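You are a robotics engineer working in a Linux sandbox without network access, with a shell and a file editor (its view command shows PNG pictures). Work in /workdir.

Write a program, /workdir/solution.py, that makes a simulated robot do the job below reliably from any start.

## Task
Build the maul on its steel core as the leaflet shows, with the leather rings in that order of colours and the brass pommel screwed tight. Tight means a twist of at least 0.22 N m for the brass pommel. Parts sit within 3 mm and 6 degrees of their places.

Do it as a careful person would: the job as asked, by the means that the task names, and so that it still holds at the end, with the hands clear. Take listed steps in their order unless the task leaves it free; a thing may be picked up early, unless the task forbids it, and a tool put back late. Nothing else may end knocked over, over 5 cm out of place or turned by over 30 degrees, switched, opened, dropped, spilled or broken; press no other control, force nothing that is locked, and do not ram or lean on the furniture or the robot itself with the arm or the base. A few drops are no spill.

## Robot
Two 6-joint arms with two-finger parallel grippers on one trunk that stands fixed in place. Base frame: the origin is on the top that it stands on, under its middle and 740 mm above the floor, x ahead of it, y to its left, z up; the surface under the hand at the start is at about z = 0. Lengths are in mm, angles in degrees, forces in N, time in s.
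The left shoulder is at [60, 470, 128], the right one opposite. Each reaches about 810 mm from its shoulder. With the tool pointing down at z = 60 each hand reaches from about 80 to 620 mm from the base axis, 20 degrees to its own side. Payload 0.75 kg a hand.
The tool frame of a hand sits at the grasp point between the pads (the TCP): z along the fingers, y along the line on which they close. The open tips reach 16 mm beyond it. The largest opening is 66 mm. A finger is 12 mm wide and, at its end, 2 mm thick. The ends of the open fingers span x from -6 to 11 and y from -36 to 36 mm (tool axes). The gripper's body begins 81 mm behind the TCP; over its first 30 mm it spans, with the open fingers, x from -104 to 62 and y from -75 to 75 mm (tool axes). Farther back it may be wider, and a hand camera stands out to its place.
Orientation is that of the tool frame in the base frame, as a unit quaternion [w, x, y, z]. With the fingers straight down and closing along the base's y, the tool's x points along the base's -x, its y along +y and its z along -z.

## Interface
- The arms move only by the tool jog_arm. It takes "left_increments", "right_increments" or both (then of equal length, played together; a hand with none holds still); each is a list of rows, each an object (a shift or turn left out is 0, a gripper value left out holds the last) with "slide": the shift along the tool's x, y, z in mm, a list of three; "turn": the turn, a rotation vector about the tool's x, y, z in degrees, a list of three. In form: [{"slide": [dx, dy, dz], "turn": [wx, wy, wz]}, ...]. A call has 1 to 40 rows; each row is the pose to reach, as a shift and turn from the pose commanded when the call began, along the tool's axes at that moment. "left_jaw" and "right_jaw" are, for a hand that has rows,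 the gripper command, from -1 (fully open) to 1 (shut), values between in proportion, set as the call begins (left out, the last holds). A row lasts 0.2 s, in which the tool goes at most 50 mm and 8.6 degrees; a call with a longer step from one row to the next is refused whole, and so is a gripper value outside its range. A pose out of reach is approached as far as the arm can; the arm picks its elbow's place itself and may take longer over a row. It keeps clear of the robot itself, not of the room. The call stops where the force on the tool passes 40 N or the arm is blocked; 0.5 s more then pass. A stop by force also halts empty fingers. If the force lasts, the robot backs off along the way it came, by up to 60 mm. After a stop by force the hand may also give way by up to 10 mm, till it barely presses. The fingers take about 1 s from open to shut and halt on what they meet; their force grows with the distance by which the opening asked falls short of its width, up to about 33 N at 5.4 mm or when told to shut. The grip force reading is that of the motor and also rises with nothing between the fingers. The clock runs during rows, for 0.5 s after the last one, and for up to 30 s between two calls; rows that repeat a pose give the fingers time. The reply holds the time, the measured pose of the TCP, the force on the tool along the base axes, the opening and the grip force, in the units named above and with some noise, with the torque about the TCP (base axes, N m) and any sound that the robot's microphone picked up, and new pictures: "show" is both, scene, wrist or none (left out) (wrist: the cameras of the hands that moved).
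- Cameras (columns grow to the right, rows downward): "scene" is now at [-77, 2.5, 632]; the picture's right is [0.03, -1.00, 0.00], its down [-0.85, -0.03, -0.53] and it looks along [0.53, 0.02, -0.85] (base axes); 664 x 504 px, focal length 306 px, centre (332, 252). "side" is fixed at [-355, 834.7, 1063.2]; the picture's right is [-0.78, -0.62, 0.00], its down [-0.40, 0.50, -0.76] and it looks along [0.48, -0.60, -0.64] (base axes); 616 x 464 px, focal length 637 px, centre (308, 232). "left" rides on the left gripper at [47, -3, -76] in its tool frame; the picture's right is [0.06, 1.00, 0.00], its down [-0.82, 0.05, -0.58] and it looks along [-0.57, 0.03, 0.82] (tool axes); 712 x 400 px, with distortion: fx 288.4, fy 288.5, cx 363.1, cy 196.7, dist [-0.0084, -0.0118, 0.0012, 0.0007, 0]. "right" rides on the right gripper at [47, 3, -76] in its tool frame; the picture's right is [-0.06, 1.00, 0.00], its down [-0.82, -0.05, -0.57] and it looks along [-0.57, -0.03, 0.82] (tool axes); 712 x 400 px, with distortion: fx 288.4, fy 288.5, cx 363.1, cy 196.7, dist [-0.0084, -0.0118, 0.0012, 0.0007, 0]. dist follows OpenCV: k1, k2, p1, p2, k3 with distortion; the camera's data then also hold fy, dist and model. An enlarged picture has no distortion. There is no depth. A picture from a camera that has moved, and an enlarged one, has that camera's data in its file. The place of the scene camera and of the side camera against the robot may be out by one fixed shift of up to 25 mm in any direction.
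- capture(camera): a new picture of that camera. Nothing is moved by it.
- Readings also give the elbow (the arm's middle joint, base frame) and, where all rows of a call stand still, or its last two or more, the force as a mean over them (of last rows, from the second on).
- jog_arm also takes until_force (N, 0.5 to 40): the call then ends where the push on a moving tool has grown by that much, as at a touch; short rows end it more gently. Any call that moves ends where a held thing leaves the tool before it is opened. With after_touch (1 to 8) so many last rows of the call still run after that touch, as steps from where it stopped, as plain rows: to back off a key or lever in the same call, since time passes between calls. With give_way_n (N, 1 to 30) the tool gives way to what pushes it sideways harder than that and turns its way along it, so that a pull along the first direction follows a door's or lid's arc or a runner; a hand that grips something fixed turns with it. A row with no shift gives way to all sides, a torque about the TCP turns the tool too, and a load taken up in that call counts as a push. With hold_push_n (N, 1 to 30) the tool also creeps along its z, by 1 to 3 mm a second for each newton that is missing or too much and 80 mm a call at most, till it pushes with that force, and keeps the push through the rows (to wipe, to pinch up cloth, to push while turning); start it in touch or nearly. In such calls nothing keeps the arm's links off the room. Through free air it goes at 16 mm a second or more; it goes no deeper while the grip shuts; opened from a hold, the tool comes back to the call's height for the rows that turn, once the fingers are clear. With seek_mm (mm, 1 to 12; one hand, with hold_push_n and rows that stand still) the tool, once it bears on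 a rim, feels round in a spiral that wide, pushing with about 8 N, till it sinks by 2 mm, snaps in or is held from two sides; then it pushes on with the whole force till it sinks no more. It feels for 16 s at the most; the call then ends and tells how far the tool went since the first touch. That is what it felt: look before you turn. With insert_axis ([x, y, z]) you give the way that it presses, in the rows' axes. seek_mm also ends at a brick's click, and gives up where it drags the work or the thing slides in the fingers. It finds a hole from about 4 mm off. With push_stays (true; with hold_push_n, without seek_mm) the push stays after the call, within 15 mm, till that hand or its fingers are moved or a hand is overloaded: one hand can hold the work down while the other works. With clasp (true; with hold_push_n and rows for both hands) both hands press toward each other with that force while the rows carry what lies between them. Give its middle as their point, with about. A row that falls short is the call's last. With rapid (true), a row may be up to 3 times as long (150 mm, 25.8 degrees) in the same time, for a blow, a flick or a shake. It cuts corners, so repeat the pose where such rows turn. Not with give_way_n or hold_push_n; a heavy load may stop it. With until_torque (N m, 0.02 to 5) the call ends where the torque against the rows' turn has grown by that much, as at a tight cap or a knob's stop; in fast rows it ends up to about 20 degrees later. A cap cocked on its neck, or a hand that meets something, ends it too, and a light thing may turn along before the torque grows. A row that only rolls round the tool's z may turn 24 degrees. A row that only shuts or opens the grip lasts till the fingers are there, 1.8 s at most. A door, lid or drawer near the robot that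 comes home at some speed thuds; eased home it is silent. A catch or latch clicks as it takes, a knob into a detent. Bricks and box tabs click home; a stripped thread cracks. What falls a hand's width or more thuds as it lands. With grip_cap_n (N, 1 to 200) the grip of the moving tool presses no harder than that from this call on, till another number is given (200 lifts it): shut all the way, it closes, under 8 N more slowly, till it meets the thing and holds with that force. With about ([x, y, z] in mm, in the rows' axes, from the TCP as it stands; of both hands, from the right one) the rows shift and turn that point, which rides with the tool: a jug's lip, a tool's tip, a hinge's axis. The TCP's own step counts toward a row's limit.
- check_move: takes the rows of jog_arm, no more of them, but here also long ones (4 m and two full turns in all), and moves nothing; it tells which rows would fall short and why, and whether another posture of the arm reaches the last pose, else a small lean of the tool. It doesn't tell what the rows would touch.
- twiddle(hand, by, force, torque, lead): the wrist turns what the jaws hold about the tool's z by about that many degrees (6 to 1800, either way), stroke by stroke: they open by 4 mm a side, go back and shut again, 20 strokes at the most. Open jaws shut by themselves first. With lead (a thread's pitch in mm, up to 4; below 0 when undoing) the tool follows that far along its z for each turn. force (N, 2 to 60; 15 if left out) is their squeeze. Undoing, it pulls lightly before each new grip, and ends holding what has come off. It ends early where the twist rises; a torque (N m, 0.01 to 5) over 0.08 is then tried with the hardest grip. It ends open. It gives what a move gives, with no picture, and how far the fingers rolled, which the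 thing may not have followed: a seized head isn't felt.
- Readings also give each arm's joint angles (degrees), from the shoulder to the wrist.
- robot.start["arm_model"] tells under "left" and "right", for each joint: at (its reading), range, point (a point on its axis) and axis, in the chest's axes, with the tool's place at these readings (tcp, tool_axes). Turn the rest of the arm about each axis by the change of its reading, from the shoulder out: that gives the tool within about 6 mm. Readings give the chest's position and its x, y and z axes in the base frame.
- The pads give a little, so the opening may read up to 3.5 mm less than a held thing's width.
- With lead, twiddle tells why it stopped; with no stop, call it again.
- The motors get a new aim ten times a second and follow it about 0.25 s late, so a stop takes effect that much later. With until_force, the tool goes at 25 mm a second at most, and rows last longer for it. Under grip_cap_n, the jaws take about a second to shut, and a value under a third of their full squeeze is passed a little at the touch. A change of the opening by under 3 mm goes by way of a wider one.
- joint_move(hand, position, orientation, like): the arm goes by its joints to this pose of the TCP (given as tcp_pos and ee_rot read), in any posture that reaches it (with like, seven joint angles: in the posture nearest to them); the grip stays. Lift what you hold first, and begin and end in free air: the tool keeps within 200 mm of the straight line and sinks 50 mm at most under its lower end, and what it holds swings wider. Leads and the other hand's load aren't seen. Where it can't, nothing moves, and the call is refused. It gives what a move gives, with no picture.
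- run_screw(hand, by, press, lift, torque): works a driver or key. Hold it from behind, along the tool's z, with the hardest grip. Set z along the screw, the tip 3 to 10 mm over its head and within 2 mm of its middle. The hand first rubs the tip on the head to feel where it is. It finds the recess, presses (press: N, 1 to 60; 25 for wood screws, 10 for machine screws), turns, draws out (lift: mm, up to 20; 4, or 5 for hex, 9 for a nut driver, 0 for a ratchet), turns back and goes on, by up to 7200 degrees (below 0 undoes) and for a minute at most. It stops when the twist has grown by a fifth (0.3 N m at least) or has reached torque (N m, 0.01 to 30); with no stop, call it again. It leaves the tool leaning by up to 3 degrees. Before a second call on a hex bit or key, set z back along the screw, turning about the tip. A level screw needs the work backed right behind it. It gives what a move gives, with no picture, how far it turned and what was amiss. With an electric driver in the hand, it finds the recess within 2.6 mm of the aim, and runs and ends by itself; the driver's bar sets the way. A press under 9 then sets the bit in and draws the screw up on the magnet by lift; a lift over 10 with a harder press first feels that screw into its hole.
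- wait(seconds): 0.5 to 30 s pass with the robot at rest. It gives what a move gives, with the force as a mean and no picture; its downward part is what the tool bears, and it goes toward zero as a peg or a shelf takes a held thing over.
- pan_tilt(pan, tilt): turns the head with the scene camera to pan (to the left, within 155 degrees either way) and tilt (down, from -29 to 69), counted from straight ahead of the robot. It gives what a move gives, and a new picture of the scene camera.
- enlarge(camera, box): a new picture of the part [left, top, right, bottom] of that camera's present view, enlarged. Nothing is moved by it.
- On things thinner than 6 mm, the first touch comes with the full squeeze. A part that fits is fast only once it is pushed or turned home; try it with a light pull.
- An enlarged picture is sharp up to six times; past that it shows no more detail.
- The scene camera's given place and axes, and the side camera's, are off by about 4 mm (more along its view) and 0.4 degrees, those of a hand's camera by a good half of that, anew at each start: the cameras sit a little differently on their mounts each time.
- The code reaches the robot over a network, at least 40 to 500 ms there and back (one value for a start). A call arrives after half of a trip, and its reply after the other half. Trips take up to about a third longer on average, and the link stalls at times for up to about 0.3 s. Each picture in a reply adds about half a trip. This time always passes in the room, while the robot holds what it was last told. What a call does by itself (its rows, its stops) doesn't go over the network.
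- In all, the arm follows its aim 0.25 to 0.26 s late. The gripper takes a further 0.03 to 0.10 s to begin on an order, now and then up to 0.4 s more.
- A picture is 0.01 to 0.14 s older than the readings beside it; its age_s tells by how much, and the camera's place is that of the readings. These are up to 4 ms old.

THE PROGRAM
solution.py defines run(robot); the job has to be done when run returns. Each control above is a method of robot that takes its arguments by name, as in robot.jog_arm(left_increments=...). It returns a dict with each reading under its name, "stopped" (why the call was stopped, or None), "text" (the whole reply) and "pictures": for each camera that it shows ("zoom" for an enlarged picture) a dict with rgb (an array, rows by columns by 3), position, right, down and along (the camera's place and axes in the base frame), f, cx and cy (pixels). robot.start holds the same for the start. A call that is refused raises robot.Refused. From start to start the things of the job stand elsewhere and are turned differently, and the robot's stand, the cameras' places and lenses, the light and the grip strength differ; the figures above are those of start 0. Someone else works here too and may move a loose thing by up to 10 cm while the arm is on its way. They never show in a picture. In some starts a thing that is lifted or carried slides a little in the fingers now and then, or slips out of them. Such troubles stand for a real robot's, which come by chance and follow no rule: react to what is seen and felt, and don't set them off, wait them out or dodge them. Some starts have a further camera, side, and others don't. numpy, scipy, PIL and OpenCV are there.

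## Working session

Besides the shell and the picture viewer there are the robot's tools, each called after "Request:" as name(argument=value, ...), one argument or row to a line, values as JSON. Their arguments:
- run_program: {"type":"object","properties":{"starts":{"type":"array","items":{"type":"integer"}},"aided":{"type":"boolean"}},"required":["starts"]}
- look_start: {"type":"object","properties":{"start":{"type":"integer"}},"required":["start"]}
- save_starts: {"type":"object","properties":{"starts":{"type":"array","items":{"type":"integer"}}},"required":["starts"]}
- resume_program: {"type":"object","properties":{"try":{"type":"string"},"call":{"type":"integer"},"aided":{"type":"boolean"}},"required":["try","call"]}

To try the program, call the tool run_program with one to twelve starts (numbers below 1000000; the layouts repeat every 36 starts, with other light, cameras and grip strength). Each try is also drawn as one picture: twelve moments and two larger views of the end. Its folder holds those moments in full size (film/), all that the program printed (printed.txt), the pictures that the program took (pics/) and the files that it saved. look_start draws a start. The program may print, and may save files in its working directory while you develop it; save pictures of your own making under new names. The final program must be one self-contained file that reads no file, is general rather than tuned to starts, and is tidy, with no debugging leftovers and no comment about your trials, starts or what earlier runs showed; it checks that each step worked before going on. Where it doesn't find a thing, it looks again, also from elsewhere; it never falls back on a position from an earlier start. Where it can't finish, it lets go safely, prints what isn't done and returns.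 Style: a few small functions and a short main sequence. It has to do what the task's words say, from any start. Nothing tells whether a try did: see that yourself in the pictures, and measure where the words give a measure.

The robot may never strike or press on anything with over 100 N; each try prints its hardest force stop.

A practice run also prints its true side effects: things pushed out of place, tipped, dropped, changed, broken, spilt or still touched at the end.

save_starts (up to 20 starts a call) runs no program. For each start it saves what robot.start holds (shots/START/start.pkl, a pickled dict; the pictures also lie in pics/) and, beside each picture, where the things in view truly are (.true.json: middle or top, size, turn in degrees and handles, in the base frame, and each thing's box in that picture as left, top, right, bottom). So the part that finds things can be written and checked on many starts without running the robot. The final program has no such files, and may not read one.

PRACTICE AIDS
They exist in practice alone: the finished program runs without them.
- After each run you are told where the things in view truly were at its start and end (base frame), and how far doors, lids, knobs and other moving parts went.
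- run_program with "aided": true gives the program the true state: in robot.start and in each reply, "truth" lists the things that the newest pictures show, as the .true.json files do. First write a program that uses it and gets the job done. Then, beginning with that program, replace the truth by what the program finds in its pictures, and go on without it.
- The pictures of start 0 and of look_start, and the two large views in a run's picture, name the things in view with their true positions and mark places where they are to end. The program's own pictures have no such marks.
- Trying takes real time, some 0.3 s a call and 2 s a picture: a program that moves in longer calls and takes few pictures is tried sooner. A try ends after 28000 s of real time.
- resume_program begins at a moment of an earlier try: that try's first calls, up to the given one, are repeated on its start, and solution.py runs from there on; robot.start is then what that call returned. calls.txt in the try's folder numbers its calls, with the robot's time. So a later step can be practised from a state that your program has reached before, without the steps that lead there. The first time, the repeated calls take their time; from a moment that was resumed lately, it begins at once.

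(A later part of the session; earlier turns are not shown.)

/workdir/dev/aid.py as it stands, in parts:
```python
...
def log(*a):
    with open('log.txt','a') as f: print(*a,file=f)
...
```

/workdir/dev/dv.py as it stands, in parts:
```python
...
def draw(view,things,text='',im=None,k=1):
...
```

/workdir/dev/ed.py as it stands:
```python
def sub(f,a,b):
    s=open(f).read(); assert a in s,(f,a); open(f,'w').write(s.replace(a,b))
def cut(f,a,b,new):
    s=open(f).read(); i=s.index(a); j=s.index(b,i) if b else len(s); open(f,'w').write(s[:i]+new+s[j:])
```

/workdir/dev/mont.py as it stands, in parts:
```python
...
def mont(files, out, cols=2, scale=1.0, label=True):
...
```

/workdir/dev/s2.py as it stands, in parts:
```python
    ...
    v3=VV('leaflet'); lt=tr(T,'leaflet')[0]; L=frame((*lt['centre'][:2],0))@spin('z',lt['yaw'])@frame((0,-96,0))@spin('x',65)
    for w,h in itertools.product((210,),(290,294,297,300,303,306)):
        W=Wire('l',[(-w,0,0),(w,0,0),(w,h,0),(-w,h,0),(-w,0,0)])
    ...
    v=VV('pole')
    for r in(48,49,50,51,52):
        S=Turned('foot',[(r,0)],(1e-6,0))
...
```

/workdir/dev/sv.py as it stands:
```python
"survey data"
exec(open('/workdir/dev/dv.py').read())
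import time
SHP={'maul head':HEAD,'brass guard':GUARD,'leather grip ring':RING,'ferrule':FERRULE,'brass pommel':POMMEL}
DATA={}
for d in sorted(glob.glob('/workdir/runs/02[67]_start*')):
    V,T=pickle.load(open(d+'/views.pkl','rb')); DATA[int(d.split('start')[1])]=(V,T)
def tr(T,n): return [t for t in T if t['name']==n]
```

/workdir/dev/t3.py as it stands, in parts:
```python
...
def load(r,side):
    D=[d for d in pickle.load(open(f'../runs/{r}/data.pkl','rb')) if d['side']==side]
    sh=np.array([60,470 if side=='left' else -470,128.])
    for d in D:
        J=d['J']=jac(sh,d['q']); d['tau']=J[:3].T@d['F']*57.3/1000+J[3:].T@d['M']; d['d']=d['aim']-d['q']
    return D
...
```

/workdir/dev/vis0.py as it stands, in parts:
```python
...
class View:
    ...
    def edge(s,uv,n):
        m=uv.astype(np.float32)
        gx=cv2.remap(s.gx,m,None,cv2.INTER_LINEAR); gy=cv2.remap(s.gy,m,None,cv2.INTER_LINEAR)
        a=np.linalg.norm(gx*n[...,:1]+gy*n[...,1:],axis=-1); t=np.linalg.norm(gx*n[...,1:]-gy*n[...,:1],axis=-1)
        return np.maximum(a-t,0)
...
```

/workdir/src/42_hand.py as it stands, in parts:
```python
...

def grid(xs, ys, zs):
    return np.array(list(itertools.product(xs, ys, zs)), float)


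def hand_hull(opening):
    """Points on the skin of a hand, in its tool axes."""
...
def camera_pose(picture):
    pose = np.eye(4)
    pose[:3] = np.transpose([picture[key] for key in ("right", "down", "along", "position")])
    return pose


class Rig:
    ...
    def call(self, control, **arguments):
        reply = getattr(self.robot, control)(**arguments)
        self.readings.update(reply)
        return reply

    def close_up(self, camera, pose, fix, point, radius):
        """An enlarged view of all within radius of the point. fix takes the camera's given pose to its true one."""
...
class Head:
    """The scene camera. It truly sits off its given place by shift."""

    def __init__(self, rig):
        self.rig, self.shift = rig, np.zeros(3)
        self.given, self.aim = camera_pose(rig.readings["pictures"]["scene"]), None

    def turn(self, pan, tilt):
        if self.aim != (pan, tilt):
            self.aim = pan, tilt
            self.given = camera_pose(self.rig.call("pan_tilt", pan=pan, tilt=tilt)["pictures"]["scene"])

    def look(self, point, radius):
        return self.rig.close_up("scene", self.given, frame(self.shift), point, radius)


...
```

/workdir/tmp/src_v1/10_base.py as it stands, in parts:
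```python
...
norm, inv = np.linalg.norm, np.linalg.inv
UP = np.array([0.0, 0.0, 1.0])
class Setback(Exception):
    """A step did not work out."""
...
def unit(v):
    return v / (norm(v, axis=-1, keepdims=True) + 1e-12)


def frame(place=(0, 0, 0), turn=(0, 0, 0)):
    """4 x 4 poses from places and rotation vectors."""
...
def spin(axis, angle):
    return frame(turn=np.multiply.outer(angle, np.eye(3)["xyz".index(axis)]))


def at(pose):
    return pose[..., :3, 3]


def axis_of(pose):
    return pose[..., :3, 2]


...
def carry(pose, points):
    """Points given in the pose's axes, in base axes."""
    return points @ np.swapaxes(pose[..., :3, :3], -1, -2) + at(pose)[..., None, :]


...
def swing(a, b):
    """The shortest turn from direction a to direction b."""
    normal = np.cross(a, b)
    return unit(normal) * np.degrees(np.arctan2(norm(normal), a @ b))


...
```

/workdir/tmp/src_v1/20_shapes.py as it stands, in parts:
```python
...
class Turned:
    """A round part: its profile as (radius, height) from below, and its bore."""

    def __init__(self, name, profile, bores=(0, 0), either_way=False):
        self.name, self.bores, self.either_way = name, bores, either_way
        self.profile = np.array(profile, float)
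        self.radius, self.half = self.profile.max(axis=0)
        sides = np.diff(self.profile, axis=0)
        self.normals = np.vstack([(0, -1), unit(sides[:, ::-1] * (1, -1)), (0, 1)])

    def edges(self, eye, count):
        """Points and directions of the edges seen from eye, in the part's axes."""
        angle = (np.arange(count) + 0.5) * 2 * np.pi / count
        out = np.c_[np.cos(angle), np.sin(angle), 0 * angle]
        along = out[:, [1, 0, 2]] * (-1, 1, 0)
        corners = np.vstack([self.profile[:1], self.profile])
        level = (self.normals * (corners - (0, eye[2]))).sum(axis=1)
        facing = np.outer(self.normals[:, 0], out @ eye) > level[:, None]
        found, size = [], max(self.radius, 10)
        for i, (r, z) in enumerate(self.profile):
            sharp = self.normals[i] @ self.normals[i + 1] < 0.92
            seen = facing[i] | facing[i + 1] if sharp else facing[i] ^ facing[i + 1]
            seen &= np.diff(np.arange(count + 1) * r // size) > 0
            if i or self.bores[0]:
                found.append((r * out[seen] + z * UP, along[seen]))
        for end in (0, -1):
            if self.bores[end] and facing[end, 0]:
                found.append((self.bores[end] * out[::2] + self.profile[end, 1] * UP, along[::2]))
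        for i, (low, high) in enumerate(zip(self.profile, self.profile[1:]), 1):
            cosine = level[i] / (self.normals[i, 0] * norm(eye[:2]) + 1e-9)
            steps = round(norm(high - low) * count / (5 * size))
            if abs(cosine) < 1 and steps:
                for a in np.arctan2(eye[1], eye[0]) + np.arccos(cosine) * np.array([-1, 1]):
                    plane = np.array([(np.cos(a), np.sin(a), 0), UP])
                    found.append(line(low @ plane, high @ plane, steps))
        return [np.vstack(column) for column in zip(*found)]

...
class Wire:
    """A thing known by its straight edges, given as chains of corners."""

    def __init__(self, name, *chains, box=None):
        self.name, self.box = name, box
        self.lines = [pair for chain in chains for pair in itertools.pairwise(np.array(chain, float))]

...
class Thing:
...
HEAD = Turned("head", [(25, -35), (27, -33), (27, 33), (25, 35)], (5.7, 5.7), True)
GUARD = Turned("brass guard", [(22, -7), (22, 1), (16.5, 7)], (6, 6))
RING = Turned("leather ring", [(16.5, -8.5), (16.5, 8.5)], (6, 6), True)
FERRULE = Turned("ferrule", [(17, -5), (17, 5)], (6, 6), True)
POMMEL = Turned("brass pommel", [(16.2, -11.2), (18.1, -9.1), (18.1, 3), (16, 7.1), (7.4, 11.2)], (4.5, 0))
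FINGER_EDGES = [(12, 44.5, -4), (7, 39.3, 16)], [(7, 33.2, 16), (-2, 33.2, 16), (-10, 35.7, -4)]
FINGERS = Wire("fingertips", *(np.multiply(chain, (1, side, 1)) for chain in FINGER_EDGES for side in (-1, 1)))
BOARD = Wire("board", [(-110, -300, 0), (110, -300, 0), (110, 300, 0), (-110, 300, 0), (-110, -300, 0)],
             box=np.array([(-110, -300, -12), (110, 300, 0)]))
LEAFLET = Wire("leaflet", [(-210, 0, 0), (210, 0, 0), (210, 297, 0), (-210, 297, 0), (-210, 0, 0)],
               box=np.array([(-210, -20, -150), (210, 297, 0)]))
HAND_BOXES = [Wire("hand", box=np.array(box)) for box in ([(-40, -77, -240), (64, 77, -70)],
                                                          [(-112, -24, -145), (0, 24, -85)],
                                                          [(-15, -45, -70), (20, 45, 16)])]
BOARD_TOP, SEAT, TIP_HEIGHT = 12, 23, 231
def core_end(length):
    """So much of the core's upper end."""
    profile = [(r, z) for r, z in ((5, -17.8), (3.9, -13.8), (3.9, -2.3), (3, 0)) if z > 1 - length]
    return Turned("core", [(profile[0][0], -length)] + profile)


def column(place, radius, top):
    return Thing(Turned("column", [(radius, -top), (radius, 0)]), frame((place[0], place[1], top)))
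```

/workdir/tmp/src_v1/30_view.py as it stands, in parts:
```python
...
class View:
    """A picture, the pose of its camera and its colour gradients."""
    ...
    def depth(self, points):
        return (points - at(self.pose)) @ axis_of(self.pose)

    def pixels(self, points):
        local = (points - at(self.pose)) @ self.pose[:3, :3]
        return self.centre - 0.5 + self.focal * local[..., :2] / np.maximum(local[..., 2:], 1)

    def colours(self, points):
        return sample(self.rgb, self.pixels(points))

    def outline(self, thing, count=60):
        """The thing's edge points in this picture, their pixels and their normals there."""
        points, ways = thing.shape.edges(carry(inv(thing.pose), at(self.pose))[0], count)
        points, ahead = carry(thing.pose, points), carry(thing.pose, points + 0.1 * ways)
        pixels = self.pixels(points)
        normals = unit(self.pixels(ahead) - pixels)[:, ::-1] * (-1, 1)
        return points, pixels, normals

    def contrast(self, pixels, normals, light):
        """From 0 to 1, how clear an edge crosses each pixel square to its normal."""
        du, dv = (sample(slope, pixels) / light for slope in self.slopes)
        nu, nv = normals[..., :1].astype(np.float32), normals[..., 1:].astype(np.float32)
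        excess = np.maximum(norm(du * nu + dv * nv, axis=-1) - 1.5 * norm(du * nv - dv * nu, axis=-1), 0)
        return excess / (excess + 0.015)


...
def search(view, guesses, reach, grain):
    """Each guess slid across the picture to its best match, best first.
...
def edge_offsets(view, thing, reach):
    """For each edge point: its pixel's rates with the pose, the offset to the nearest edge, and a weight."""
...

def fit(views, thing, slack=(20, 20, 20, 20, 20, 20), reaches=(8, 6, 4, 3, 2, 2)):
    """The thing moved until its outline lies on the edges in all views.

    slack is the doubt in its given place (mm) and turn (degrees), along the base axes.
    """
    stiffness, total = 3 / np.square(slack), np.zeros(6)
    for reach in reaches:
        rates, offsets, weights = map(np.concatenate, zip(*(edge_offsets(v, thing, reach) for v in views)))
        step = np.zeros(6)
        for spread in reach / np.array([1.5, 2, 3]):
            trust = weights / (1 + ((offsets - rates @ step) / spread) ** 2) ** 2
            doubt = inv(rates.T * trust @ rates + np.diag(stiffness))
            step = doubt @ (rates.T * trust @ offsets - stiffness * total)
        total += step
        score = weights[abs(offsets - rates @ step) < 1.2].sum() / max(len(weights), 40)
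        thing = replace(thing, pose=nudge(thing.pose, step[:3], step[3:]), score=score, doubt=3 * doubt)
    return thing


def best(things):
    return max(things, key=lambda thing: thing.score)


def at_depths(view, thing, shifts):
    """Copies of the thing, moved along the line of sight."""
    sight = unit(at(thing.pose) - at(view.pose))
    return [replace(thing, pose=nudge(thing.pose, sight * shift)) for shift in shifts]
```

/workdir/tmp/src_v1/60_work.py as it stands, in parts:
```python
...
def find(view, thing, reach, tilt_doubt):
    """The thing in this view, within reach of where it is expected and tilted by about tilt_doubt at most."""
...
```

View /workdir/tmp/m.png

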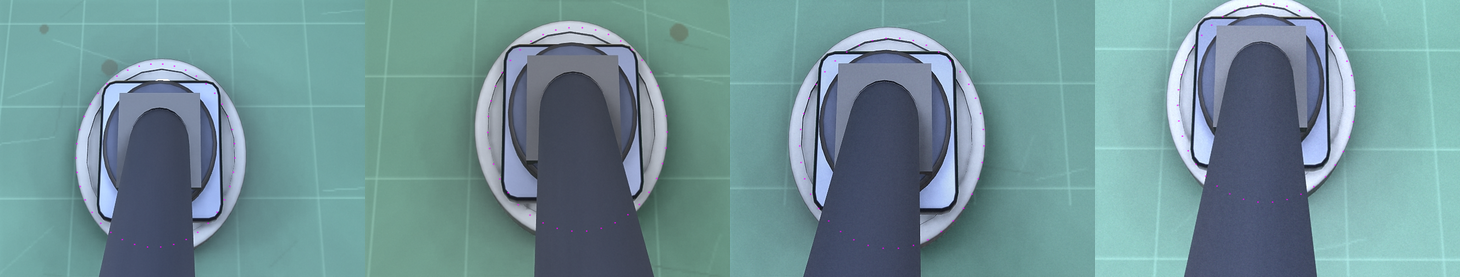

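```bash
cd /workdir/dev && sed -i 's/for r in(48,49,50,51,52)/for r in(53,54,54.5,55,55.5,56,57)/; s/(290,294,297,300,303,306)/()/; s/r==50/r==55/' s2.py && python3 s2.py; python3 - <<'EOF'
exec(open('sv.py').read())
for n,(V,T) in DATA.items():
    print(n,[(t['name'].split()[-1],t['tilt'],round(t['centre'][2])) for t in T if t['name'] in SHP and t['tilt']>3])
print(DATA[17][1][0])
EOF
```

```text
53 [0.44 5.2  0.24 0.  ] [0.06 1.95 1.05 0.  ]
54 [ 0.42  3.97  0.35 -0.  ] [0.07 1.7  1.05 0.  ]
54.5 [0.36 3.51 0.76 0.  ] [0.06 2.46 1.8  0.  ]
55 [ 0.34  3.01 -0.05 -0.  ] [0.02 1.06 1.12 0.  ]
55.5 [ 0.32  2.56  0.06 -0.  ] [0.04 1.2  1.78 0.  ]
56 [0.32 2.38 0.21 0.  ] [0.04 1.04 1.61 0.  ]
57 [ 0.3   1.41  0.09 -0.  ] [0.04 2.5  3.02 0.  ]
17 [('head', 57, 40), ('guard', 23, 15), ('ring', 29, 15), ('ring', 34, 16), ('ferrule', 44, 15)]
0 [('head', 90, 26), ('ring', 25, 14), ('pommel', 28, 18)]
12 [('head', 90, 26), ('guard', 21, 14)]
15 [('head', 90, 26), ('ring', 33, 16)]
18 [('pommel', 26, 17)]
19 [('head', 90, 26), ('guard', 24, 15)]
4 [('head', 15, 40), ('guard', 16, 13)]
46 [('ring', 29, 15), ('ring', 30, 15), ('ring', 35, 16)]
5 [('head', 90, 27), ('guard', 33, 17), ('ring', 31, 16), ('ferrule', 37, 14)]
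7 [('head', 15, 40), ('guard', 20, 14), ('ring', 32, 16)]
9 [('ring', 90, 16), ('ring', 31, 15)]
{'name': 'maul head', 'centre': [469.0, 340.0, 40.0], 'size': [54.0, 53.0, 70.0], 'yaw': 161.0, 'tilt': 57, 'foot_top_z': [-6.0, 86.0]}
```

```bash
cd /workdir && python3 - <<'EOF'
exec(open('dev/ed.py').read())
sub('src/20_shapes.py','''[(-210, 0, 0), (210, 0, 0), (210, 297, 0), (-210, 297, 0), (-210, 0, 0)],
               box=np.array([(-210, -20, -150), (210, 297, 0)]))''','''[(-210, 0, 0), (210, 0, 0), (210, 300, 0), (-210, 300, 0), (-210, 0, 0)],
               box=np.array([(-210, -20, -150), (210, 300, 0)]))''')
sub('src/42_hand.py','''def grid(xs, ys, zs):
    return np.array(list(itertools.product(xs, ys, zs)), float)


''','')
open('src/10_base.py','a').write('''

def grid(*ranges):
    return np.array(list(itertools.product(*ranges)), float)
''')
EOF
cd dev; cat > s3.py <<'EOF'
exec(open('sv.py').read())
def attitudes(limit,step=14):
    return [frame(turn=(t*np.cos(a),t*np.sin(a),0)) for t in np.arange(0,limit+1,15) for a in np.linspace(0,2*np.pi,max(1,round(24*np.sin(np.radians(t)))),endpoint=False)]
def lowest(part):
    c=axis_of(part.pose)[2]
    return at(part.pose)[2]+(part.shape.profile@(-np.sqrt(max(0,1-c*c)),c)).min()
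def at_rest(view,part,board):
    def on(level): return at_depths(view,part,[(level-lowest(part))/unit(at(part.pose)-at(view.pose))[2]])[0]
    place=at(inv(board.pose)@on(BOARD_TOP).pose)[:2]
    leaning=0.17<abs(axis_of(part.pose)[2])<0.98
    return on(BOARD_TOP*(abs(place)<BOARD.box[1,:2]-25*leaning).all())
def identify(view,spot,shape,board):
    g=[at_rest(view,Thing(shape,frame(spot)@a),board) for a in attitudes(90 if shape.either_way else 180)]
    f=[fit([view],at_rest(view,m,board),(3,3,3,20,20,20)) for m in search(view,g,shape.radius+8,shape.radius/15)[:6]]
    return at_rest(view,best(f),board)
out={}
for n,(V,T) in DATA.items():
    v2=View(*V['over']); c=np.array(tr(T,'maul kit board')[0]['centre'])
    b=search(v2,[Thing(BOARD,frame(c))],40,3)[0]; b=fit([v2],b,(30,30,30,.5,.5,10),(5,3,2,2,2))
    fix=frame(c)@inv(b.pose); b=Thing(BOARD,frame(c))
    def VV(k): r,p,f,ce=V[k]; return View(r,fix@p,f,ce)
    v=VV('pole'); p=fit([v],search(v,[column((0,0),51.5,30)],30,1)[0],(20,20,20,.1,.1,.1)); p,=at_depths(v,p,[at(p.pose)[2]-30]); print(n,'foot',at(p.pose),round(p.score,2))
    for i,t in enumerate(T):
        if t['name'] not in SHP: continue
        t0=time.time(); v=VV(i); r={s:identify(v,np.array(t['centre'])+(6,-5,0),s,b) for s in SHP.values()}; out[n,i]={s.name:(x.pose,x.score) for s,x in r.items()}
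        p=r[SHP[t['name']]]; e=at(p.pose)-t['centre']; tl=np.degrees(np.arccos(axis_of(p.pose)[2])); o=best(x for x in r.values() if x is not p)
        if abs(e).max()>2 or abs(tl-t['tilt'])>3 or o.score>p.score-.1 or p.score<.55: print('  ',i,p.shape.name,e,round(tl),t['tilt'],round(p.score,2),o.shape.name,round(o.score,2),round(time.time()-t0,1))
pickle.dump(out,open('../tmp/ident.pkl','wb'))
EOF
time python3 s3.py
```

```text
17 foot [ 1.4 -0.4 30. ] 0.72
   1 brass guard [ 0.4 -0.4  0.2] 24 23 0.93 leather ring 0.95 1.1
   3 leather ring [-5.2  4.6  7.5] 90 0 0.66 ferrule 0.72 1.2
   6 leather ring [ 0.8  0.  -0.5] 0 0 0.73 ferrule 0.65 1.5
   8 ferrule [-1.2  0.2  0.7] 46 44 0.45 leather ring 0.45 1.5
   9 brass pommel [-2.8 -0.   0.3] 179 0 0.54 ferrule 0.5 1.4
0 foot [ 1.6  0.4 30. ] 0.72
   6 leather ring [-0.  -0.8 -0.4] 0 0 0.72 ferrule 0.72 1.2
   7 leather ring [ 0.4  0.7 -0.2] 1 0 0.82 ferrule 0.75 1.2
   8 ferrule [-1.2  0.1  1.1] 4 0 0.63 leather ring 0.51 1.3
   9 brass pommel [ 1.1 -1.3 -5. ] 162 28 0.43 leather ring 0.48 1.0
12 foot [ 1.7 -0.5 29.9] 0.8
   0 head [-3.5 -3.   9.6] 73 90 0.38 leather ring 0.6 1.7
   1 brass guard [ 0.3 -0.6  0.4] 21 21 0.9 leather ring 0.85 2.3
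   6 leather ring [ 0.5 -0.6 -0.5] 0 0 0.69 ferrule 0.63 1.0
   9 brass pommel [-3.6  0.7  4.4] 142 0 0.54 ferrule 0.5 2.8
15 foot [ 1.5 -1.8 30. ] 0.72
   6 leather ring [ 0.2 -0.7 -0.4] 0 0 0.77 ferrule 0.67 1.4
   7 leather ring [ 11.3   3.7 -12.4] 0 0 0.83 ferrule 0.66 1.5
   8 ferrule [-0.2 -1.1  0.2] 1 0 0.63 leather ring 0.57 2.9
   9 brass pommel [-6.4 -2.6  5.5] 133 0 0.38 brass guard 0.62 2.4
18 foot [ 0.9  1.9 30. ] 0.73
   8 ferrule [-0.   1.1  1.1] 4 0 0.66 leather ring 0.64 1.3
   9 brass pommel [ 0.4 -0.3 -0.8] 136 26 0.4 ferrule 0.43 1.4
19 foot [ 1.5  0.5 29.9] 0.72
   1 brass guard [-6.4  0.8  8. ] 77 24 0.5 ferrule 0.42 1.3
   6 leather ring [ 0.1 -0.8 -0.5] 0 0 0.66 ferrule 0.68 1.2
   8 ferrule [0.2 0.2 0.3] 1 0 0.64 leather ring 0.55 1.2
   9 brass pommel [-3.2 -0.3  4.5] 17 0 0.47 leather ring 0.49 1.1
4 foot [ 1.2  1.  30. ] 0.74
   0 head [0.1 0.8 0.3] 15 15 0.71 leather ring 0.62 1.2
   1 brass guard [ 0.3  0.5 -0.1] 16 16 0.87 leather ring 0.86 1.3
   6 leather ring [ 0.6  0.8 -0.4] 0 0 0.64 ferrule 0.55 1.6
   8 ferrule [-0.4  0.7  1. ] 3 0 0.75 leather ring 0.66 1.5
   9 brass pommel [-3.8  1.9  5. ] 20 0 0.46 ferrule 0.45 1.4
46 foot [ 1.1  1.1 29.9] 0.74
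   6 leather ring [ 1.3 -0.3 -0.4] 0 0 0.72 ferrule 0.75 1.6
   8 ferrule [-1.2  0.2  1. ] 3 0 0.66 leather ring 0.67 1.4
   9 brass pommel [-6.6  3.6  7.9] 39 0 0.51 leather ring 0.48 1.6
5 foot [ 2.4  2.4 29.9] 0.82
   0 head [0.6 1.1 0.9] 88 90 0.36 ferrule 0.71 1.5
   9 brass pommel [-4.2  2.7  4.9] 139 0 0.48 leather ring 0.4 1.5
7 foot [ 6.8 -1.4 29.9] 0.79
   0 head [8.9 4.8 2.3] 25 15 0.62 ferrule 0.35 1.5
   1 brass guard [-3.3  2.5  9. ] 77 20 0.39 brass pommel 0.42 1.6
   2 leather ring [0.3 5.9 0.6] 89 32 0.63 brass guard 0.58 2.5
   3 leather ring [ 5.7 -0.5 -0.4] 1 0 0.79 ferrule 0.61 2.8
   4 leather ring [ 4.6 -0.4 -0.4] 0 0 0.88 ferrule 0.71 2.1
   5 leather ring [ 5.7 -0.1 -0.4] 0 0 0.83 ferrule 0.61 1.8
   6 leather ring [ 4.4 -0.3 -0.2] 1 0 0.76 ferrule 0.65 1.7
   7 leather ring [ 5.1 -1.  -0.4] 0 0 0.85 ferrule 0.6 1.0
   8 ferrule [ 4.8 -0.8  1. ] 4 0 0.69 leather ring 0.66 1.1
   9 brass pommel [ 8.5 -1.  -6.1] 25 0 0.43 ferrule 0.5 1.1
9 foot [ 0.9  1.2 30. ] 0.79
   0 head [0.1 1.2 0.1] 0 0 0.63 ferrule 0.57 1.1
   3 leather ring [0.3 0.8 0.7] 30 31 0.8 ferrule 0.71 1.2
   6 leather ring [ 0.1  0.1 -0.4] 0 0 0.75 ferrule 0.68 2.4
   9 brass pommel [-1.6  1.   2.8] 10 0 0.51 leather ring 0.56 2.5
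real	3m5.216s
user	3m2.712s
sys	0m0.532s
```

```bash
cd /workdir/dev; cat > s4.py <<'EOF'
exec(open('sv.py').read())
ims=[]
out=pickle.load(open('../tmp/ident.pkl','rb'))
for i in (0,1,8,9,6,2):
  for n,(V,T) in DATA.items():
    v2=View(*V['over']); c=np.array(tr(T,'maul kit board')[0]['centre'])
    b=search(v2,[Thing(BOARD,frame(c))],40,3)[0]; b=fit([v2],b,(30,30,30,.5,.5,10),(5,3,2,2,2))
    fix=frame(c)@inv(b.pose)
    r,p,f,ce=V[i]; v=View(r,fix@p,f,ce); s=SHP[T[i]['name']]
    u=v.pixels(np.array(T[i]['centre'])); h=(s.radius*1.5+(12 if i==0 else 0))*f/v.depth(np.array(T[i]['centre']))
    ims.append(Image.fromarray(r).crop((*(u-h),*(u+h))).resize((130,130)))
mont(ims,'../tmp/m.png',11,1)
EOF
python3 s4.py
```

```text
(no output)
```

View /workdir/tmp/m.png

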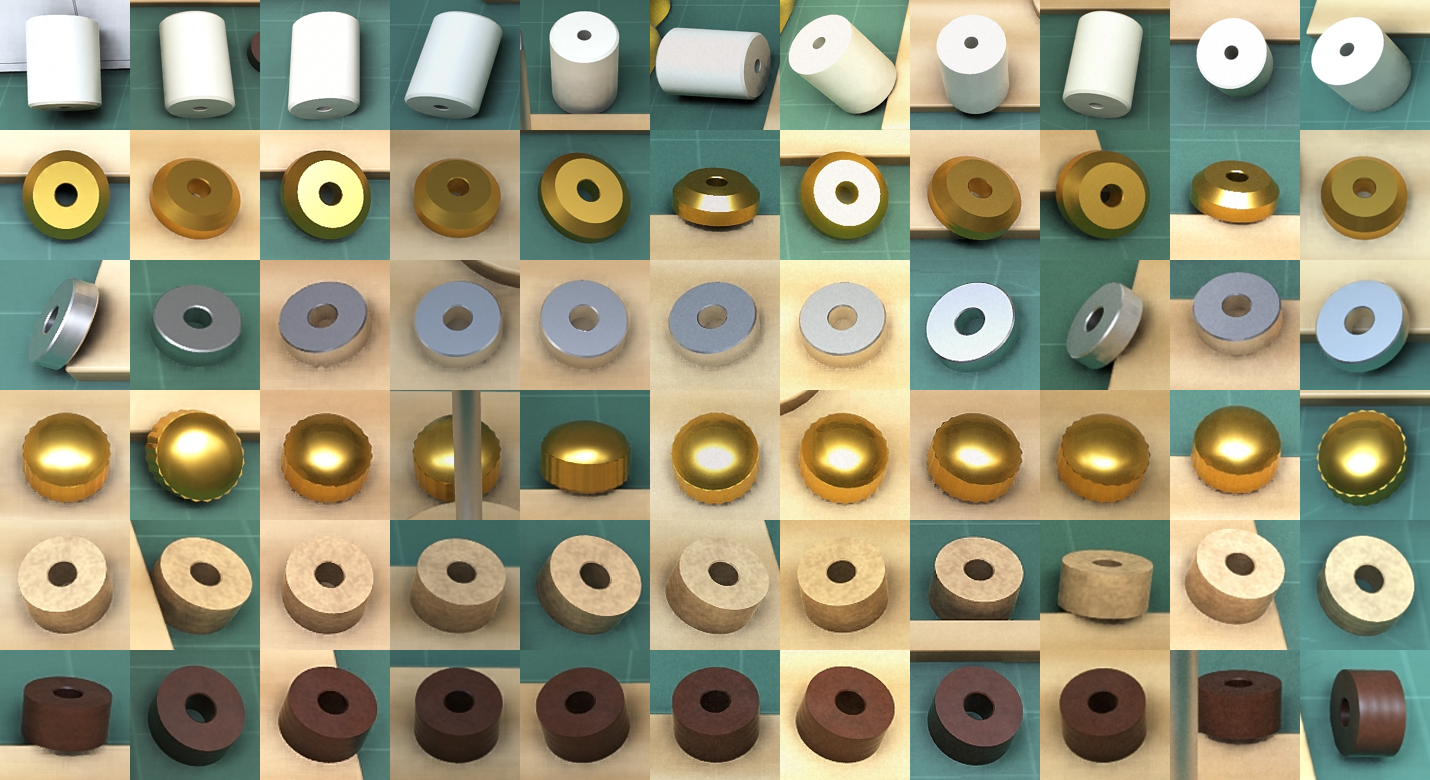

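```bash
cd /workdir/dev; cat > s5.py <<'EOF'
exec(open('sv.py').read())
ims=[]
P2=Turned("brass pommel", [(16.2, -11.2), (18, -9.3), (18, 3), (16.3, 6.3), (13.5, 8.6), (9.5, 10.3), (4, 11.2)], (4.5, 0))
print([round(P2.normals[i]@P2.normals[i+1],2) for i in range(len(P2.profile))])
V=pickle.load(open('../runs/019_start3/views.pkl','rb'))
for k in (1,2,5,7):
    cam,r,p,f,ce,T=V[k]; v=View(r,p,f,ce); t=tr(T,'brass pommel')[0]
    for S in POMMEL,P2:
        s=find(v,Thing(S,frame(t['centre'])),18,3); print(k,cam,at(s.pose)-t['centre'],swing(UP,axis_of(s.pose)),round(s.score,2))
        u=v.pixels(at(s.pose))*2; h=25*f/v.depth(at(s.pose))*2
        ims.append(draw(v,[s],k=2).crop((*(u-h),*(u+h))).resize((380,380),Image.LANCZOS))
mont(ims,'../tmp/m.png',4,1)
EOF
python3 s5.py
```

```text
[np.float64(0.69), np.float64(0.73), np.float64(0.89), np.float64(0.92), np.float64(0.96), np.float64(0.97), np.float64(0.99)]
1 right [-3.7 -0.8  0.5] [ 0.8  1.3 -0. ] 0.65
1 right [-5.3 -2.4 -0.2] [ 0.8  1.5 -0. ] 0.62
2 right [-1.3 -2.  -0.5] [ 0.6  0.9 -0. ] 0.67
2 right [-1.1 -3.2 -0.9] [ 0.6  0.7 -0. ] 0.55
5 right [-3.8 -0.8 -0. ] [ 0.5  0.7 -0. ] 0.55
5 right [-5.  -2.  -0.2] [ 0.3  0.8 -0. ] 0.49
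7 left [1.7 3.8 1.1] [-1.3 -1.2  0. ] 0.45
7 left [1.9 3.1 1.2] [-1.6 -0.3  0. ] 0.5
```

View /workdir/tmp/m.png

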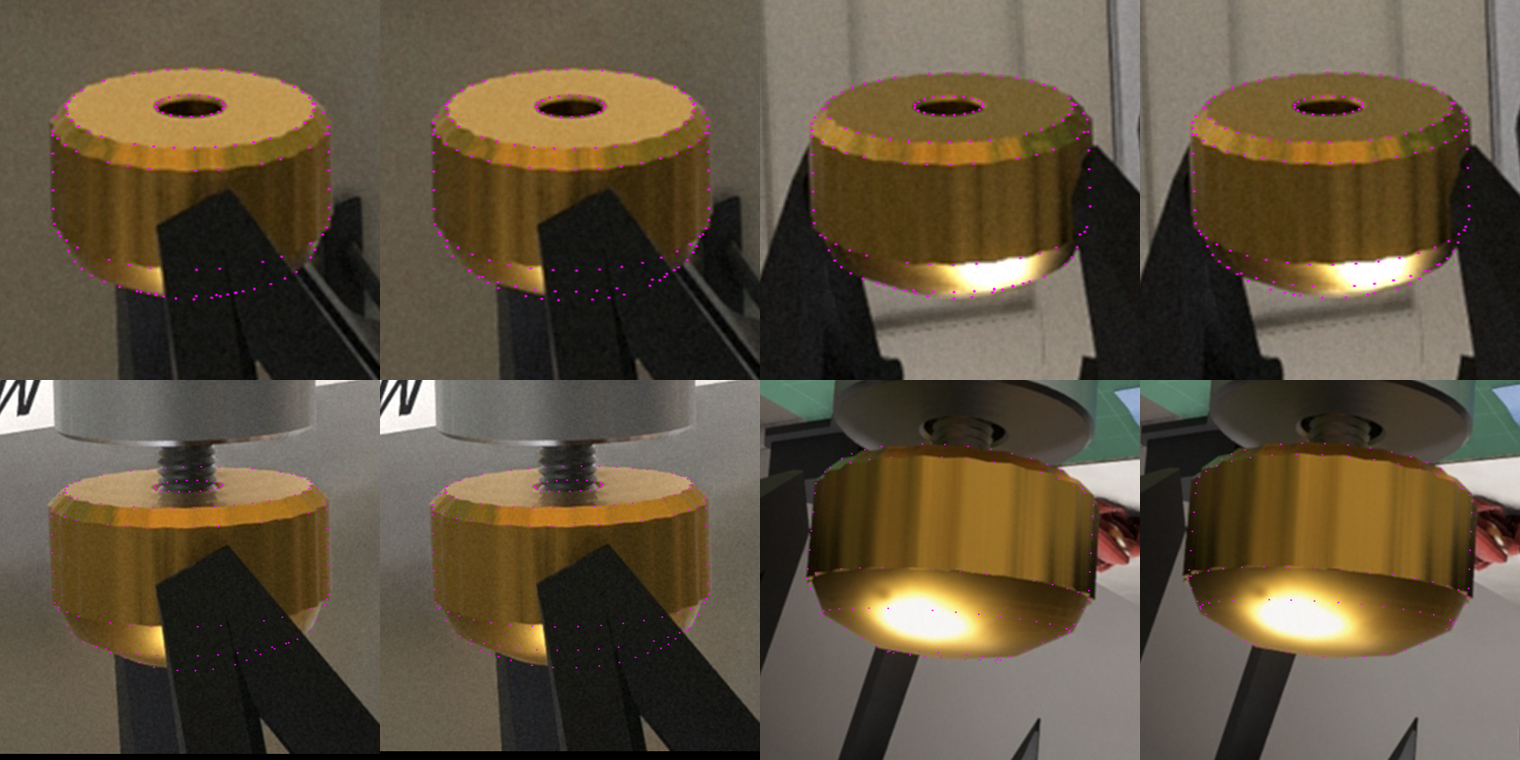

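```bash
cd /workdir && python3 - <<'EOF'
exec(open('dev/ed.py').read())
f='src/20_shapes.py'
sub(f,'''as (radius, height) from below, and its bore."""

    def __init__(self, name, profile, bores=(0, 0), either_way=False):
        self.name, self.bores, self.either_way = name, bores, either_way''','''as (radius, height) from below, its bore, and which corners show no edge."""

    def __init__(self, name, profile, bores=(0, 0), either_way=False, smooth=()):
        self.name, self.bores, self.either_way, self.smooth = name, bores, either_way, smooth''')
sub(f,'''            sharp = self.normals[i] @ self.normals[i + 1] < 0.92
            seen = facing[i] | facing[i + 1] if sharp else facing[i] ^ facing[i + 1]''','''            seen = facing[i] ^ facing[i + 1] if i in self.smooth else facing[i] | facing[i + 1]''')
sub(f,'(7.4, 11.2)], (4.5, 0))','(7.4, 11.2)], (4.5, 0), smooth=(3, 4))')
sub(f,'''Turned("core", [(profile[0][0], -length)] + profile)''','''Turned("core", [(profile[0][0], -length)] + profile, smooth=range(len(profile)))''')
sub(f,'''(-110, 300, 0), (-110, -300, 0)],
             box''','''(-110, 300, 0), (-110, -300, 0)],
             [(-110, -300, -12), (-110, 300, -12)], box''')
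sub('src/42_hand.py','''It truly sits off its given place by shift."""''','''fix takes its given pose to its true one."""''')
sub('src/42_hand.py','self.rig, self.shift = rig, np.zeros(3)','self.rig, self.fix = rig, np.eye(4)')
sub('src/42_hand.py','self.given, frame(self.shift), point','self.given, self.fix, point')
sub('src/30_view.py','''    def contrast(self''','''    def covered(self, things, grown=0):
        """Which pixels the things cover, with a margin of so many mm."""
        mask = np.zeros(self.rgb.shape[:2], np.uint8)
        for thing in things:
            hull = cv2.convexHull(np.clip(self.pixels(carry(thing.pose, thing.shape.corners)), -1e4, 1e4).astype(np.int32))
            margin = abs(grown) * self.focal / max(self.depth(at(thing.pose)), 100)
            cv2.fillConvexPoly(mask, hull, 1)
            cv2.polylines(mask, [hull], True, int(grown >= 0), int(2 * margin) + 1)
        return mask > 0

    def contrast(self''')
sub(f,'''(1, -1)), (0, 1)])
''','''(1, -1)), (0, 1)])
        self.corners = carry(spin("z", np.arange(0, 360, 20)), np.insert(self.profile, 1, 0, axis=1)).reshape(-1, 3)
''')
sub(f,'''        self.name, self.box = name, box
''','''        self.name, self.box, self.corners = name, np.array(box), grid(*zip(*box))
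''')
sub(f,'*chains, box=None','*chains, box=()')
s=open(f).read()
s=s.replace('box=np.array([(-110, -300, -12), (110, 300, 0)])','box=[(-110, -300, -12), (110, 300, 0)]').replace('box=np.array([(-210, -20, -150), (210, 300, 0)])','box=[(-210, -10, -150), (210, 300, 0)]')
s=s.replace('''HAND_BOXES = [Wire("hand", box=np.array(box)) for box in ([(-40, -77, -240), (64, 77, -70)],
                                                          [(-112, -24, -145), (0, 24, -85)],
                                                          [(-15, -45, -70), (20, 45, 16)])]''','''HAND_BOXES = [Wire("gripper", box=[(-40, -77, -240), (64, 77, -70)]),
              Wire("motor", box=[(-112, -24, -145), (0, 24, -85)]),
              Wire("fingers", box=[(-15, -45, -70), (20, 45, 16)])]''')
open(f,'w').write(s)
EOF
cat > src/50_find.py <<'EOF'


# ----------------------------------------------------------------- finding

STEPS = [HEAD, GUARD] + 6 * [RING] + [FERRULE, POMMEL]
DRAWN_AT = [(-80, 208), (0, 226), (80, 226), (160, 226), (-160, 139), (-80, 139), (0, 137), (80, 137), (160, 142), (-160, 53)]
ATTITUDES = [spin("z", turn) @ spin("y", tilt) for tilt in range(0, 181, 15)
             for turn in np.linspace(0, 360, int(23.9 * np.sin(np.radians(tilt))) + 1, endpoint=False)]


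def find_sheet(head, shape, poses, radius):
    """The board or the leaflet, near any of the poses. The head turns about until it shows."""
    for pan in (0, 35, -35):
        head.turn(pan)
        view = head.look(carry(head.given, 500 * UP)[0], 600)
        matches = search(view, [Thing(shape, pose) for pose in poses], 40, 5)[:8]
        rough = best(fit(view, match, 30, (0.5, 0.5, 10), 5) for match in matches)
        view = head.look(carry(rough.pose, shape.box.mean(axis=0) * (1, 1, 0))[0], radius)
        matches = search(view, at_depths(view, rough, range(-20, 21, 5)), 10, 1.5)[:4]
        sheet = best(fit(view, match, 30, (0.5, 0.5, 10), 5) for match in matches)
        if sheet.score > 0.6:
            return sheet, view
    raise Setback(f"the {shape.name} is not to be seen")


def find_board(head):
    """The board. Its level top and the foot of the head's own pole tell where the scene camera truly is."""
    poses = [frame((x, y, BOARD_TOP), turn * UP) for x, y, turn in grid(range(210, 491, 40), range(-240, 241, 60), range(-12, 13, 4))]
    board, _ = find_sheet(head, BOARD, poses, 330)
    head.fix = frame((*at(board.pose)[:2], BOARD_TOP), swing(axis_of(board.pose), UP)) @ frame(-at(board.pose))
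    foot = column((1.4, 0), 51.5, 30)
    view = head.look(at(foot.pose), 100)
    seen = fit(view, search(view, [foot], 35, 1)[0], 20, 0.1)
    if seen.score < 0.4:
        raise Setback("the scene camera does not show the foot of its pole")
    seen, = at_depths(view, seen, [at(seen.pose)[2] - at(foot.pose)[2]])
    head.fix = frame((at(foot.pose) - at(seen.pose)) * (1, 1, 0)) @ head.fix
    return replace(board, pose=head.fix @ board.pose)


def colour_of(pixels):
    return np.log(np.median(pixels.reshape(-1, 3), axis=0) + 12)


def read_leaflet(head):
    """The leaflet, and the colour in which it draws the part of each step."""
    poses = [frame((x, y, 6), (turn - 90) * UP) @ spin("x", 60)
             for x, y, turn in grid(range(360, 681, 40), range(-660, 661, 60), range(-15, 16, 5))]
    leaflet, view = find_sheet(head, LEAFLET, poses, 230)
    patch = grid(np.r_[-9:-4, 5:10], range(-2, 3), [0])
    return leaflet, [colour_of(view.colours(carry(leaflet.pose, patch + (x, y, 0))))
                     - colour_of(view.colours(carry(leaflet.pose, patch + (x - 26, y, 0)))) for x, y in DRAWN_AT]


def at_rest(view, part, board):
    """The part, moved along the line of sight until it rests on the board or on the mat."""
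    up = axis_of(part.pose)[2]
    lowest = at(part.pose)[2] + (part.shape.profile @ (-norm(axis_of(part.pose)[:2]), up)).min()
    low, high = at_depths(view, part, (np.array([0, BOARD_TOP]) - lowest) / unit(at(part.pose) - at(view.pose))[2])
    margin = 25 if 0.17 < abs(up) < 0.985 else -3
    return high if (abs(at(inv(board.pose) @ high.pose)) < BOARD.box[1] - margin)[:2].all() else low


def evidence(view, part, board):
    """How much speaks for the part: the length of edge that it explains, less for an unlikely way to lie."""
    up, beside = axis_of(part.pose)[2], (abs(at(inv(board.pose) @ part.pose)) - BOARD.box[1])[:2].max()
    unlikely = (0.17 < abs(up) < 0.985 and abs(beside - 8) > 20) + (up < 0.6 and not part.shape.either_way)
    return (part.score - 0.25 - 0.07 * unlikely) * len(view.outline(part, 32)[0]) * part.shape.radius / 5


def match_shape(view, spot, shape, board):
    """The best match of the shape near the spot, however it may lie."""
    guesses = [at_rest(view, Thing(shape, frame(spot) @ attitude), board)
               for attitude in ATTITUDES if attitude[2, 2] > -0.1 or not shape.either_way]
    matches = search(view, guesses, shape.radius + shape.half / 2 + 6, shape.radius / 14)[:30]
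    matches.sort(key=lambda part: -evidence(view, replace(part, score=part.score + 0.15), board))
    found = [fit(view, at_rest(view, match, board), 3, 20, shape.radius / 2) for match in matches[:6]]
    return max((at_rest(view, part, board) for part in found), key=lambda part: evidence(view, part, board))
EOF
python3 - <<'EOF'
exec(open('/workdir/dev/ed.py').read())
f='/workdir/src/30_view.py'
cut(f,'def fit(views','        step = np.zeros(6)','''def fit(view, thing, place_doubt, turn_doubt, first_reach=8):
    """The thing moved until its outline lies on the edges in the view, which are at first sought within so many pixels."""
    stiffness, total = 3 / np.r_[np.ones(3) * place_doubt, np.ones(3) * turn_doubt] ** 2, np.zeros(6)
    for reach in (*np.geomspace(first_reach, 2, 5), 2):
        rates, offsets, weights = edge_offsets(view, thing, reach)
''')
f='/workdir/src/42_hand.py'
cut(f,'        self.given, self.aim = camera_pose','    def look(self, point, radius):\n        return self.rig.close_up("scene"','''        self.given = self.pan = None

    def turn(self, pan):
        if pan != self.pan:
            self.pan, self.given = pan, camera_pose(self.rig.call("pan_tilt", pan=pan, tilt=54)["pictures"]["scene"])

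''')
EOF
cd dev; cat >> sv.py <<'EOF'
class FHead:
    def __init__(s,n): s.V,s.T=DATA[n]; s.fix=np.eye(4); s.given=s.V['full'][1]; s.n=0
    def turn(s,p): pass
    def look(s,point,radius):
        s.n+=1; o=[]
        for k,(r,p,f,ce) in s.V.items():
            l=carry(inv(s.fix@p),point)[0]; u=ce+f*l[:2]/l[2]; m=np.minimum(u,np.array(r.shape[1::-1])-u)*l[2]/f
            o.append((min(1,m.min()/(.75*radius)),f+m.min()*.01,str(k),k))
        r,p,f,ce=s.V[max(o)[3]]; s.k=max(o)[3]; return View(r,s.fix@p,f,ce)
EOF
cat > s3.py <<'EOF'
exec(open('sv.py').read())
out={}
for n in list(DATA)[int(sys.argv[1])::2]:
    h=FHead(n); T=h.T; b=find_board(h); l,cols=read_leaflet(h); out[n]=cols
    print(n,at(b.pose)-tr(T,'maul kit board')[0]['centre'],round(b.score,2),round(l.score,2))
    for i,t in enumerate(T):
        if t['name'] not in SHP: continue
        t0=time.time(); v=h.look(np.array(t['centre']),50); r={s:match_shape(v,np.array(t['centre'])+(6,-5,0),s,b) for s in SHP.values()}
        ev={s:evidence(v,x,b) for s,x in r.items()}
        p=r[SHP[t['name']]]; e=at(p.pose)-t['centre']; tl=np.degrees(np.arccos(axis_of(p.pose)[2])); o=max((x for x in r.values() if x is not p),key=lambda x:ev[x.shape])
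        out[n,i]=p.pose
        if abs(e).max()>3 or abs(tl-t['tilt'])>4 or ev[o.shape]>ev[p.shape]*.8 or ev[p.shape]<60: print('  ',i,p.shape.name,e,round(tl),t['tilt'],round(p.score,2),round(ev[p.shape]),o.shape.name,round(o.score,2),round(ev[o.shape]))
pickle.dump(out,open(f'../tmp/ident{sys.argv[1]}.pkl','wb'))
EOF
(python3 s3.py 0 > ../tmp/o0 2>&1 & python3 s3.py 1 > ../tmp/o1 2>&1; wait); cat ../tmp/o0 ../tmp/o1
```

```text
17 [0. 1. 0.] 0.84 0.87
   3 leather ring [ 0.8  1.1 -0.3] 1 0 0.6 89 ferrule 0.72 114
   6 leather ring [ 0.5  1.  -0.5] 0 0 0.71 119 ferrule 0.68 105
   8 ferrule [-5.8 -0.1  1.1] 49 44 0.38 31 leather ring 0.65 103
12 [ 0.9 -0.5  0. ] 0.88 0.94
   4 leather ring [ 1.6 -1.2 -0.3] 1 0 0.87 160 head 0.56 214
   6 leather ring [ 0.8 -0.9 -0.5] 0 0 0.69 113 ferrule 0.64 94
   7 leather ring [ 2.   0.1 -0.4] 0 0 0.87 159 brass guard 0.58 133
   8 ferrule [ 1.  -0.5  0.9] 3 0 0.74 119 brass guard 0.52 109
18 [ 0.7 -2.6  0. ] 0.87 0.93
   4 leather ring [ 1.4 -3.6 -0.5] 0 0 0.8 141 head 0.45 104
   6 leather ring [ 0.1 -3.4 -0.4] 0 0 0.8 141 ferrule 0.7 111
   8 ferrule [ 0.4 -1.7  0.9] 3 0 0.65 98 leather ring 0.63 98
4 [0.7 2.3 0. ] 0.84 0.94
   3 leather ring [ 0.6  3.4 -0.5] 0 0 0.8 142 brass guard 0.49 96
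   5 leather ring [-1.3  4.3 -0.4] 0 0 0.83 150 brass guard 0.5 101
   6 leather ring [-0.3  3.6 -0.4] 0 0 0.63 99 ferrule 0.54 72
   7 leather ring [-1.7  3.7 -0.4] 0 0 0.85 155 ferrule 0.74 119
   8 ferrule [-1.1  2.8  1. ] 3 0 0.76 124 leather ring 0.67 108
5 [-0.5 -1.6  0. ] 0.81 0.91
9 [0.3 0.1 0. ] 0.87 0.94
   3 leather ring [0.1 1.3 0.7] 31 31 0.79 139 head 0.51 126
   6 leather ring [ 1.4 -0.5 -0.4] 0 0 0.75 128 ferrule 0.68 103
   8 ferrule [-0.7  0.1  0.8] 3 0 0.84 143 leather ring 0.73 121
   9 brass pommel [-0.9 -0.4  3.8] 14 0 0.54 49 head 0.47 101
0 [-0.2  0.2  0. ] 0.89 0.94
   6 leather ring [ 0.6 -0.5 -0.4] 0 0 0.73 124 ferrule 0.73 117
   7 leather ring [-0.3  0.8 -0.4] 0 0 0.82 147 ferrule 0.75 121
   8 ferrule [-0.9  1.   1.1] 4 0 0.63 92 head 0.43 121
15 [ 0.2 -1.1  0. ] 0.86 0.92
   8 ferrule [-0.2 -1.5  0.3] 1 0 0.62 88 leather ring 0.56 78
   9 brass pommel [-0.2 -2.1  0.5] 1 0 0.64 65 leather ring 0.55 76
19 [ 0.2 -1.5  0. ] 0.9 0.9
   8 ferrule [ 1.  -1.4  0.2] 1 0 0.66 98 leather ring 0.58 84
46 [ 0.6 -0.9  0. ] 0.87 0.92
   3 leather ring [1.3 0.3 0.4] 29 29 0.82 146 head 0.51 180
   6 leather ring [ 1.9 -1.3 -0.4] 0 0 0.72 121 ferrule 0.75 120
   8 ferrule [-0.9 -0.9  1. ] 3 0 0.67 103 leather ring 0.67 108
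7 [-0.5 -0.6  0. ] 0.81 0.94
   0 head [5.3 2.4 2.3] 25 15 0.61 224 ferrule 0.45 28
   2 leather ring [-0.3 -1.9  0.1] 33 32 0.62 95 head 0.46 144
   8 ferrule [ 0.  -1.3  0.5] 2 0 0.75 120 head 0.44 132
   9 brass pommel [-1.3 -1.7  0.7] 2 0 0.77 85 head 0.39 75
```

```bash
cd /workdir/dev; cat > s6.py <<'EOF'
exec(open('sv.py').read())
out={}
for k in(0,1): out.update(pickle.load(open(f'../tmp/ident{k}.pkl','rb')))
M=np.array([(1,-1,0),(0,1,-1),(1/3,1/3,1/3)]).T
R={}
for n in DATA:
    h=FHead(n); T=h.T; b=find_board(h); l,cols=read_leaflet(h)
    v=h.look(at(b.pose),390); assert h.k=='over'
    paper=colour_of(v.rgb[v.covered([l],-10)]); board=colour_of(v.rgb[v.covered([b],-10)]); mat=colour_of(v.rgb[v.covered([b],60)&~v.covered([b],10)])
    for k,c in(('paper',paper),('board',board),('mat',mat),('board-p',board-paper),('mat-p',mat-paper)): R.setdefault(k,[]).append(c@M)
    for i in range(10):
        p=Thing(STEPS[i],out[n,i]); c=colour_of(v.rgb[v.covered([p],-2)])
        v2=h.look(at(p.pose),50); c2=colour_of(v2.rgb[v2.covered([p],-2)])
        R.setdefault(i,[]).append(np.r_[cols[i]@M,(c-paper)@M,(c2-c)@M])
np.set_printoptions(precision=2)
for k,a in R.items(): a=np.array(a); print(k,a.mean(0),a.std(0), abs(a-a.mean(0)).max(0)[3:6])
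EOF
python3 s6.py
```

```text
paper [-0.02 -0.02  5.38] [0.03 0.03 0.09] []
board [0.1  0.22 5.35] [0.03 0.04 0.09] []
mat [-0.37  0.08  4.83] [0.04 0.04 0.1 ] []
board-p [ 0.13  0.24 -0.03] [0.02 0.02 0.1 ] []
mat-p [-0.35  0.1  -0.55] [0.01 0.02 0.12] []
0 [ 0.01  0.09 -0.44  0.02  0.04  0.14 -0.    0.   -0.  ] [0.01 0.02 0.02 0.03 0.03 0.11 0.01 0.02 0.03] [0.07 0.07 0.26]
1 [ 0.23  0.59 -0.73  0.19  0.65 -0.52 -0.01  0.03 -0.01] [0.01 0.02 0.02 0.09 0.23 0.36 0.01 0.05 0.02] [0.19 0.65 0.66]
2 [ 0.17  0.02 -1.42  0.36  0.17 -1.08  0.    0.01  0.  ] [0.02 0.01 0.01 0.04 0.06 0.21 0.03 0.02 0.1 ] [0.1  0.1  0.39]
3 [ 0.53  0.27 -1.09  0.54  0.53 -0.57  0.    0.02 -0.04] [0.01 0.02 0.01 0.07 0.06 0.13 0.03 0.02 0.06] [0.19 0.11 0.29]
4 [-0.03 -0.05 -1.54  0.02 -0.03 -1.31  0.01  0.    0.03] [0.01 0.01 0.02 0.02 0.04 0.21 0.02 0.01 0.06] [0.04 0.09 0.35]
5 [ 0.6  -0.03 -1.32  0.91  0.01 -0.88  0.01  0.   -0.04] [0.02 0.01 0.01 0.12 0.04 0.22 0.01 0.01 0.07] [0.29 0.07 0.51]
6 [ 0.2   0.3  -0.71  0.15  0.25 -0.09  0.01  0.   -0.01] [0.01 0.01 0.02 0.03 0.03 0.15 0.02 0.01 0.05] [0.06 0.07 0.42]
7 [ 0.18  0.02 -1.43  0.33  0.13 -0.94 -0.    0.   -0.05] [0.01 0.01 0.01 0.06 0.06 0.19 0.01 0.01 0.07] [0.12 0.11 0.38]
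8 [-0.01 -0.   -0.36 -0.03 -0.02 -0.22 -0.01 -0.   -0.02] [0.   0.01 0.04 0.03 0.04 0.22 0.02 0.01 0.06] [0.08 0.07 0.48]
9 [ 0.23  0.55 -0.82  0.27  0.82 -0.77  0.01  0.   -0.01] [0.01 0.04 0.02 0.04 0.14 0.14 0.03 0.04 0.04] [0.09 0.44 0.25]
```

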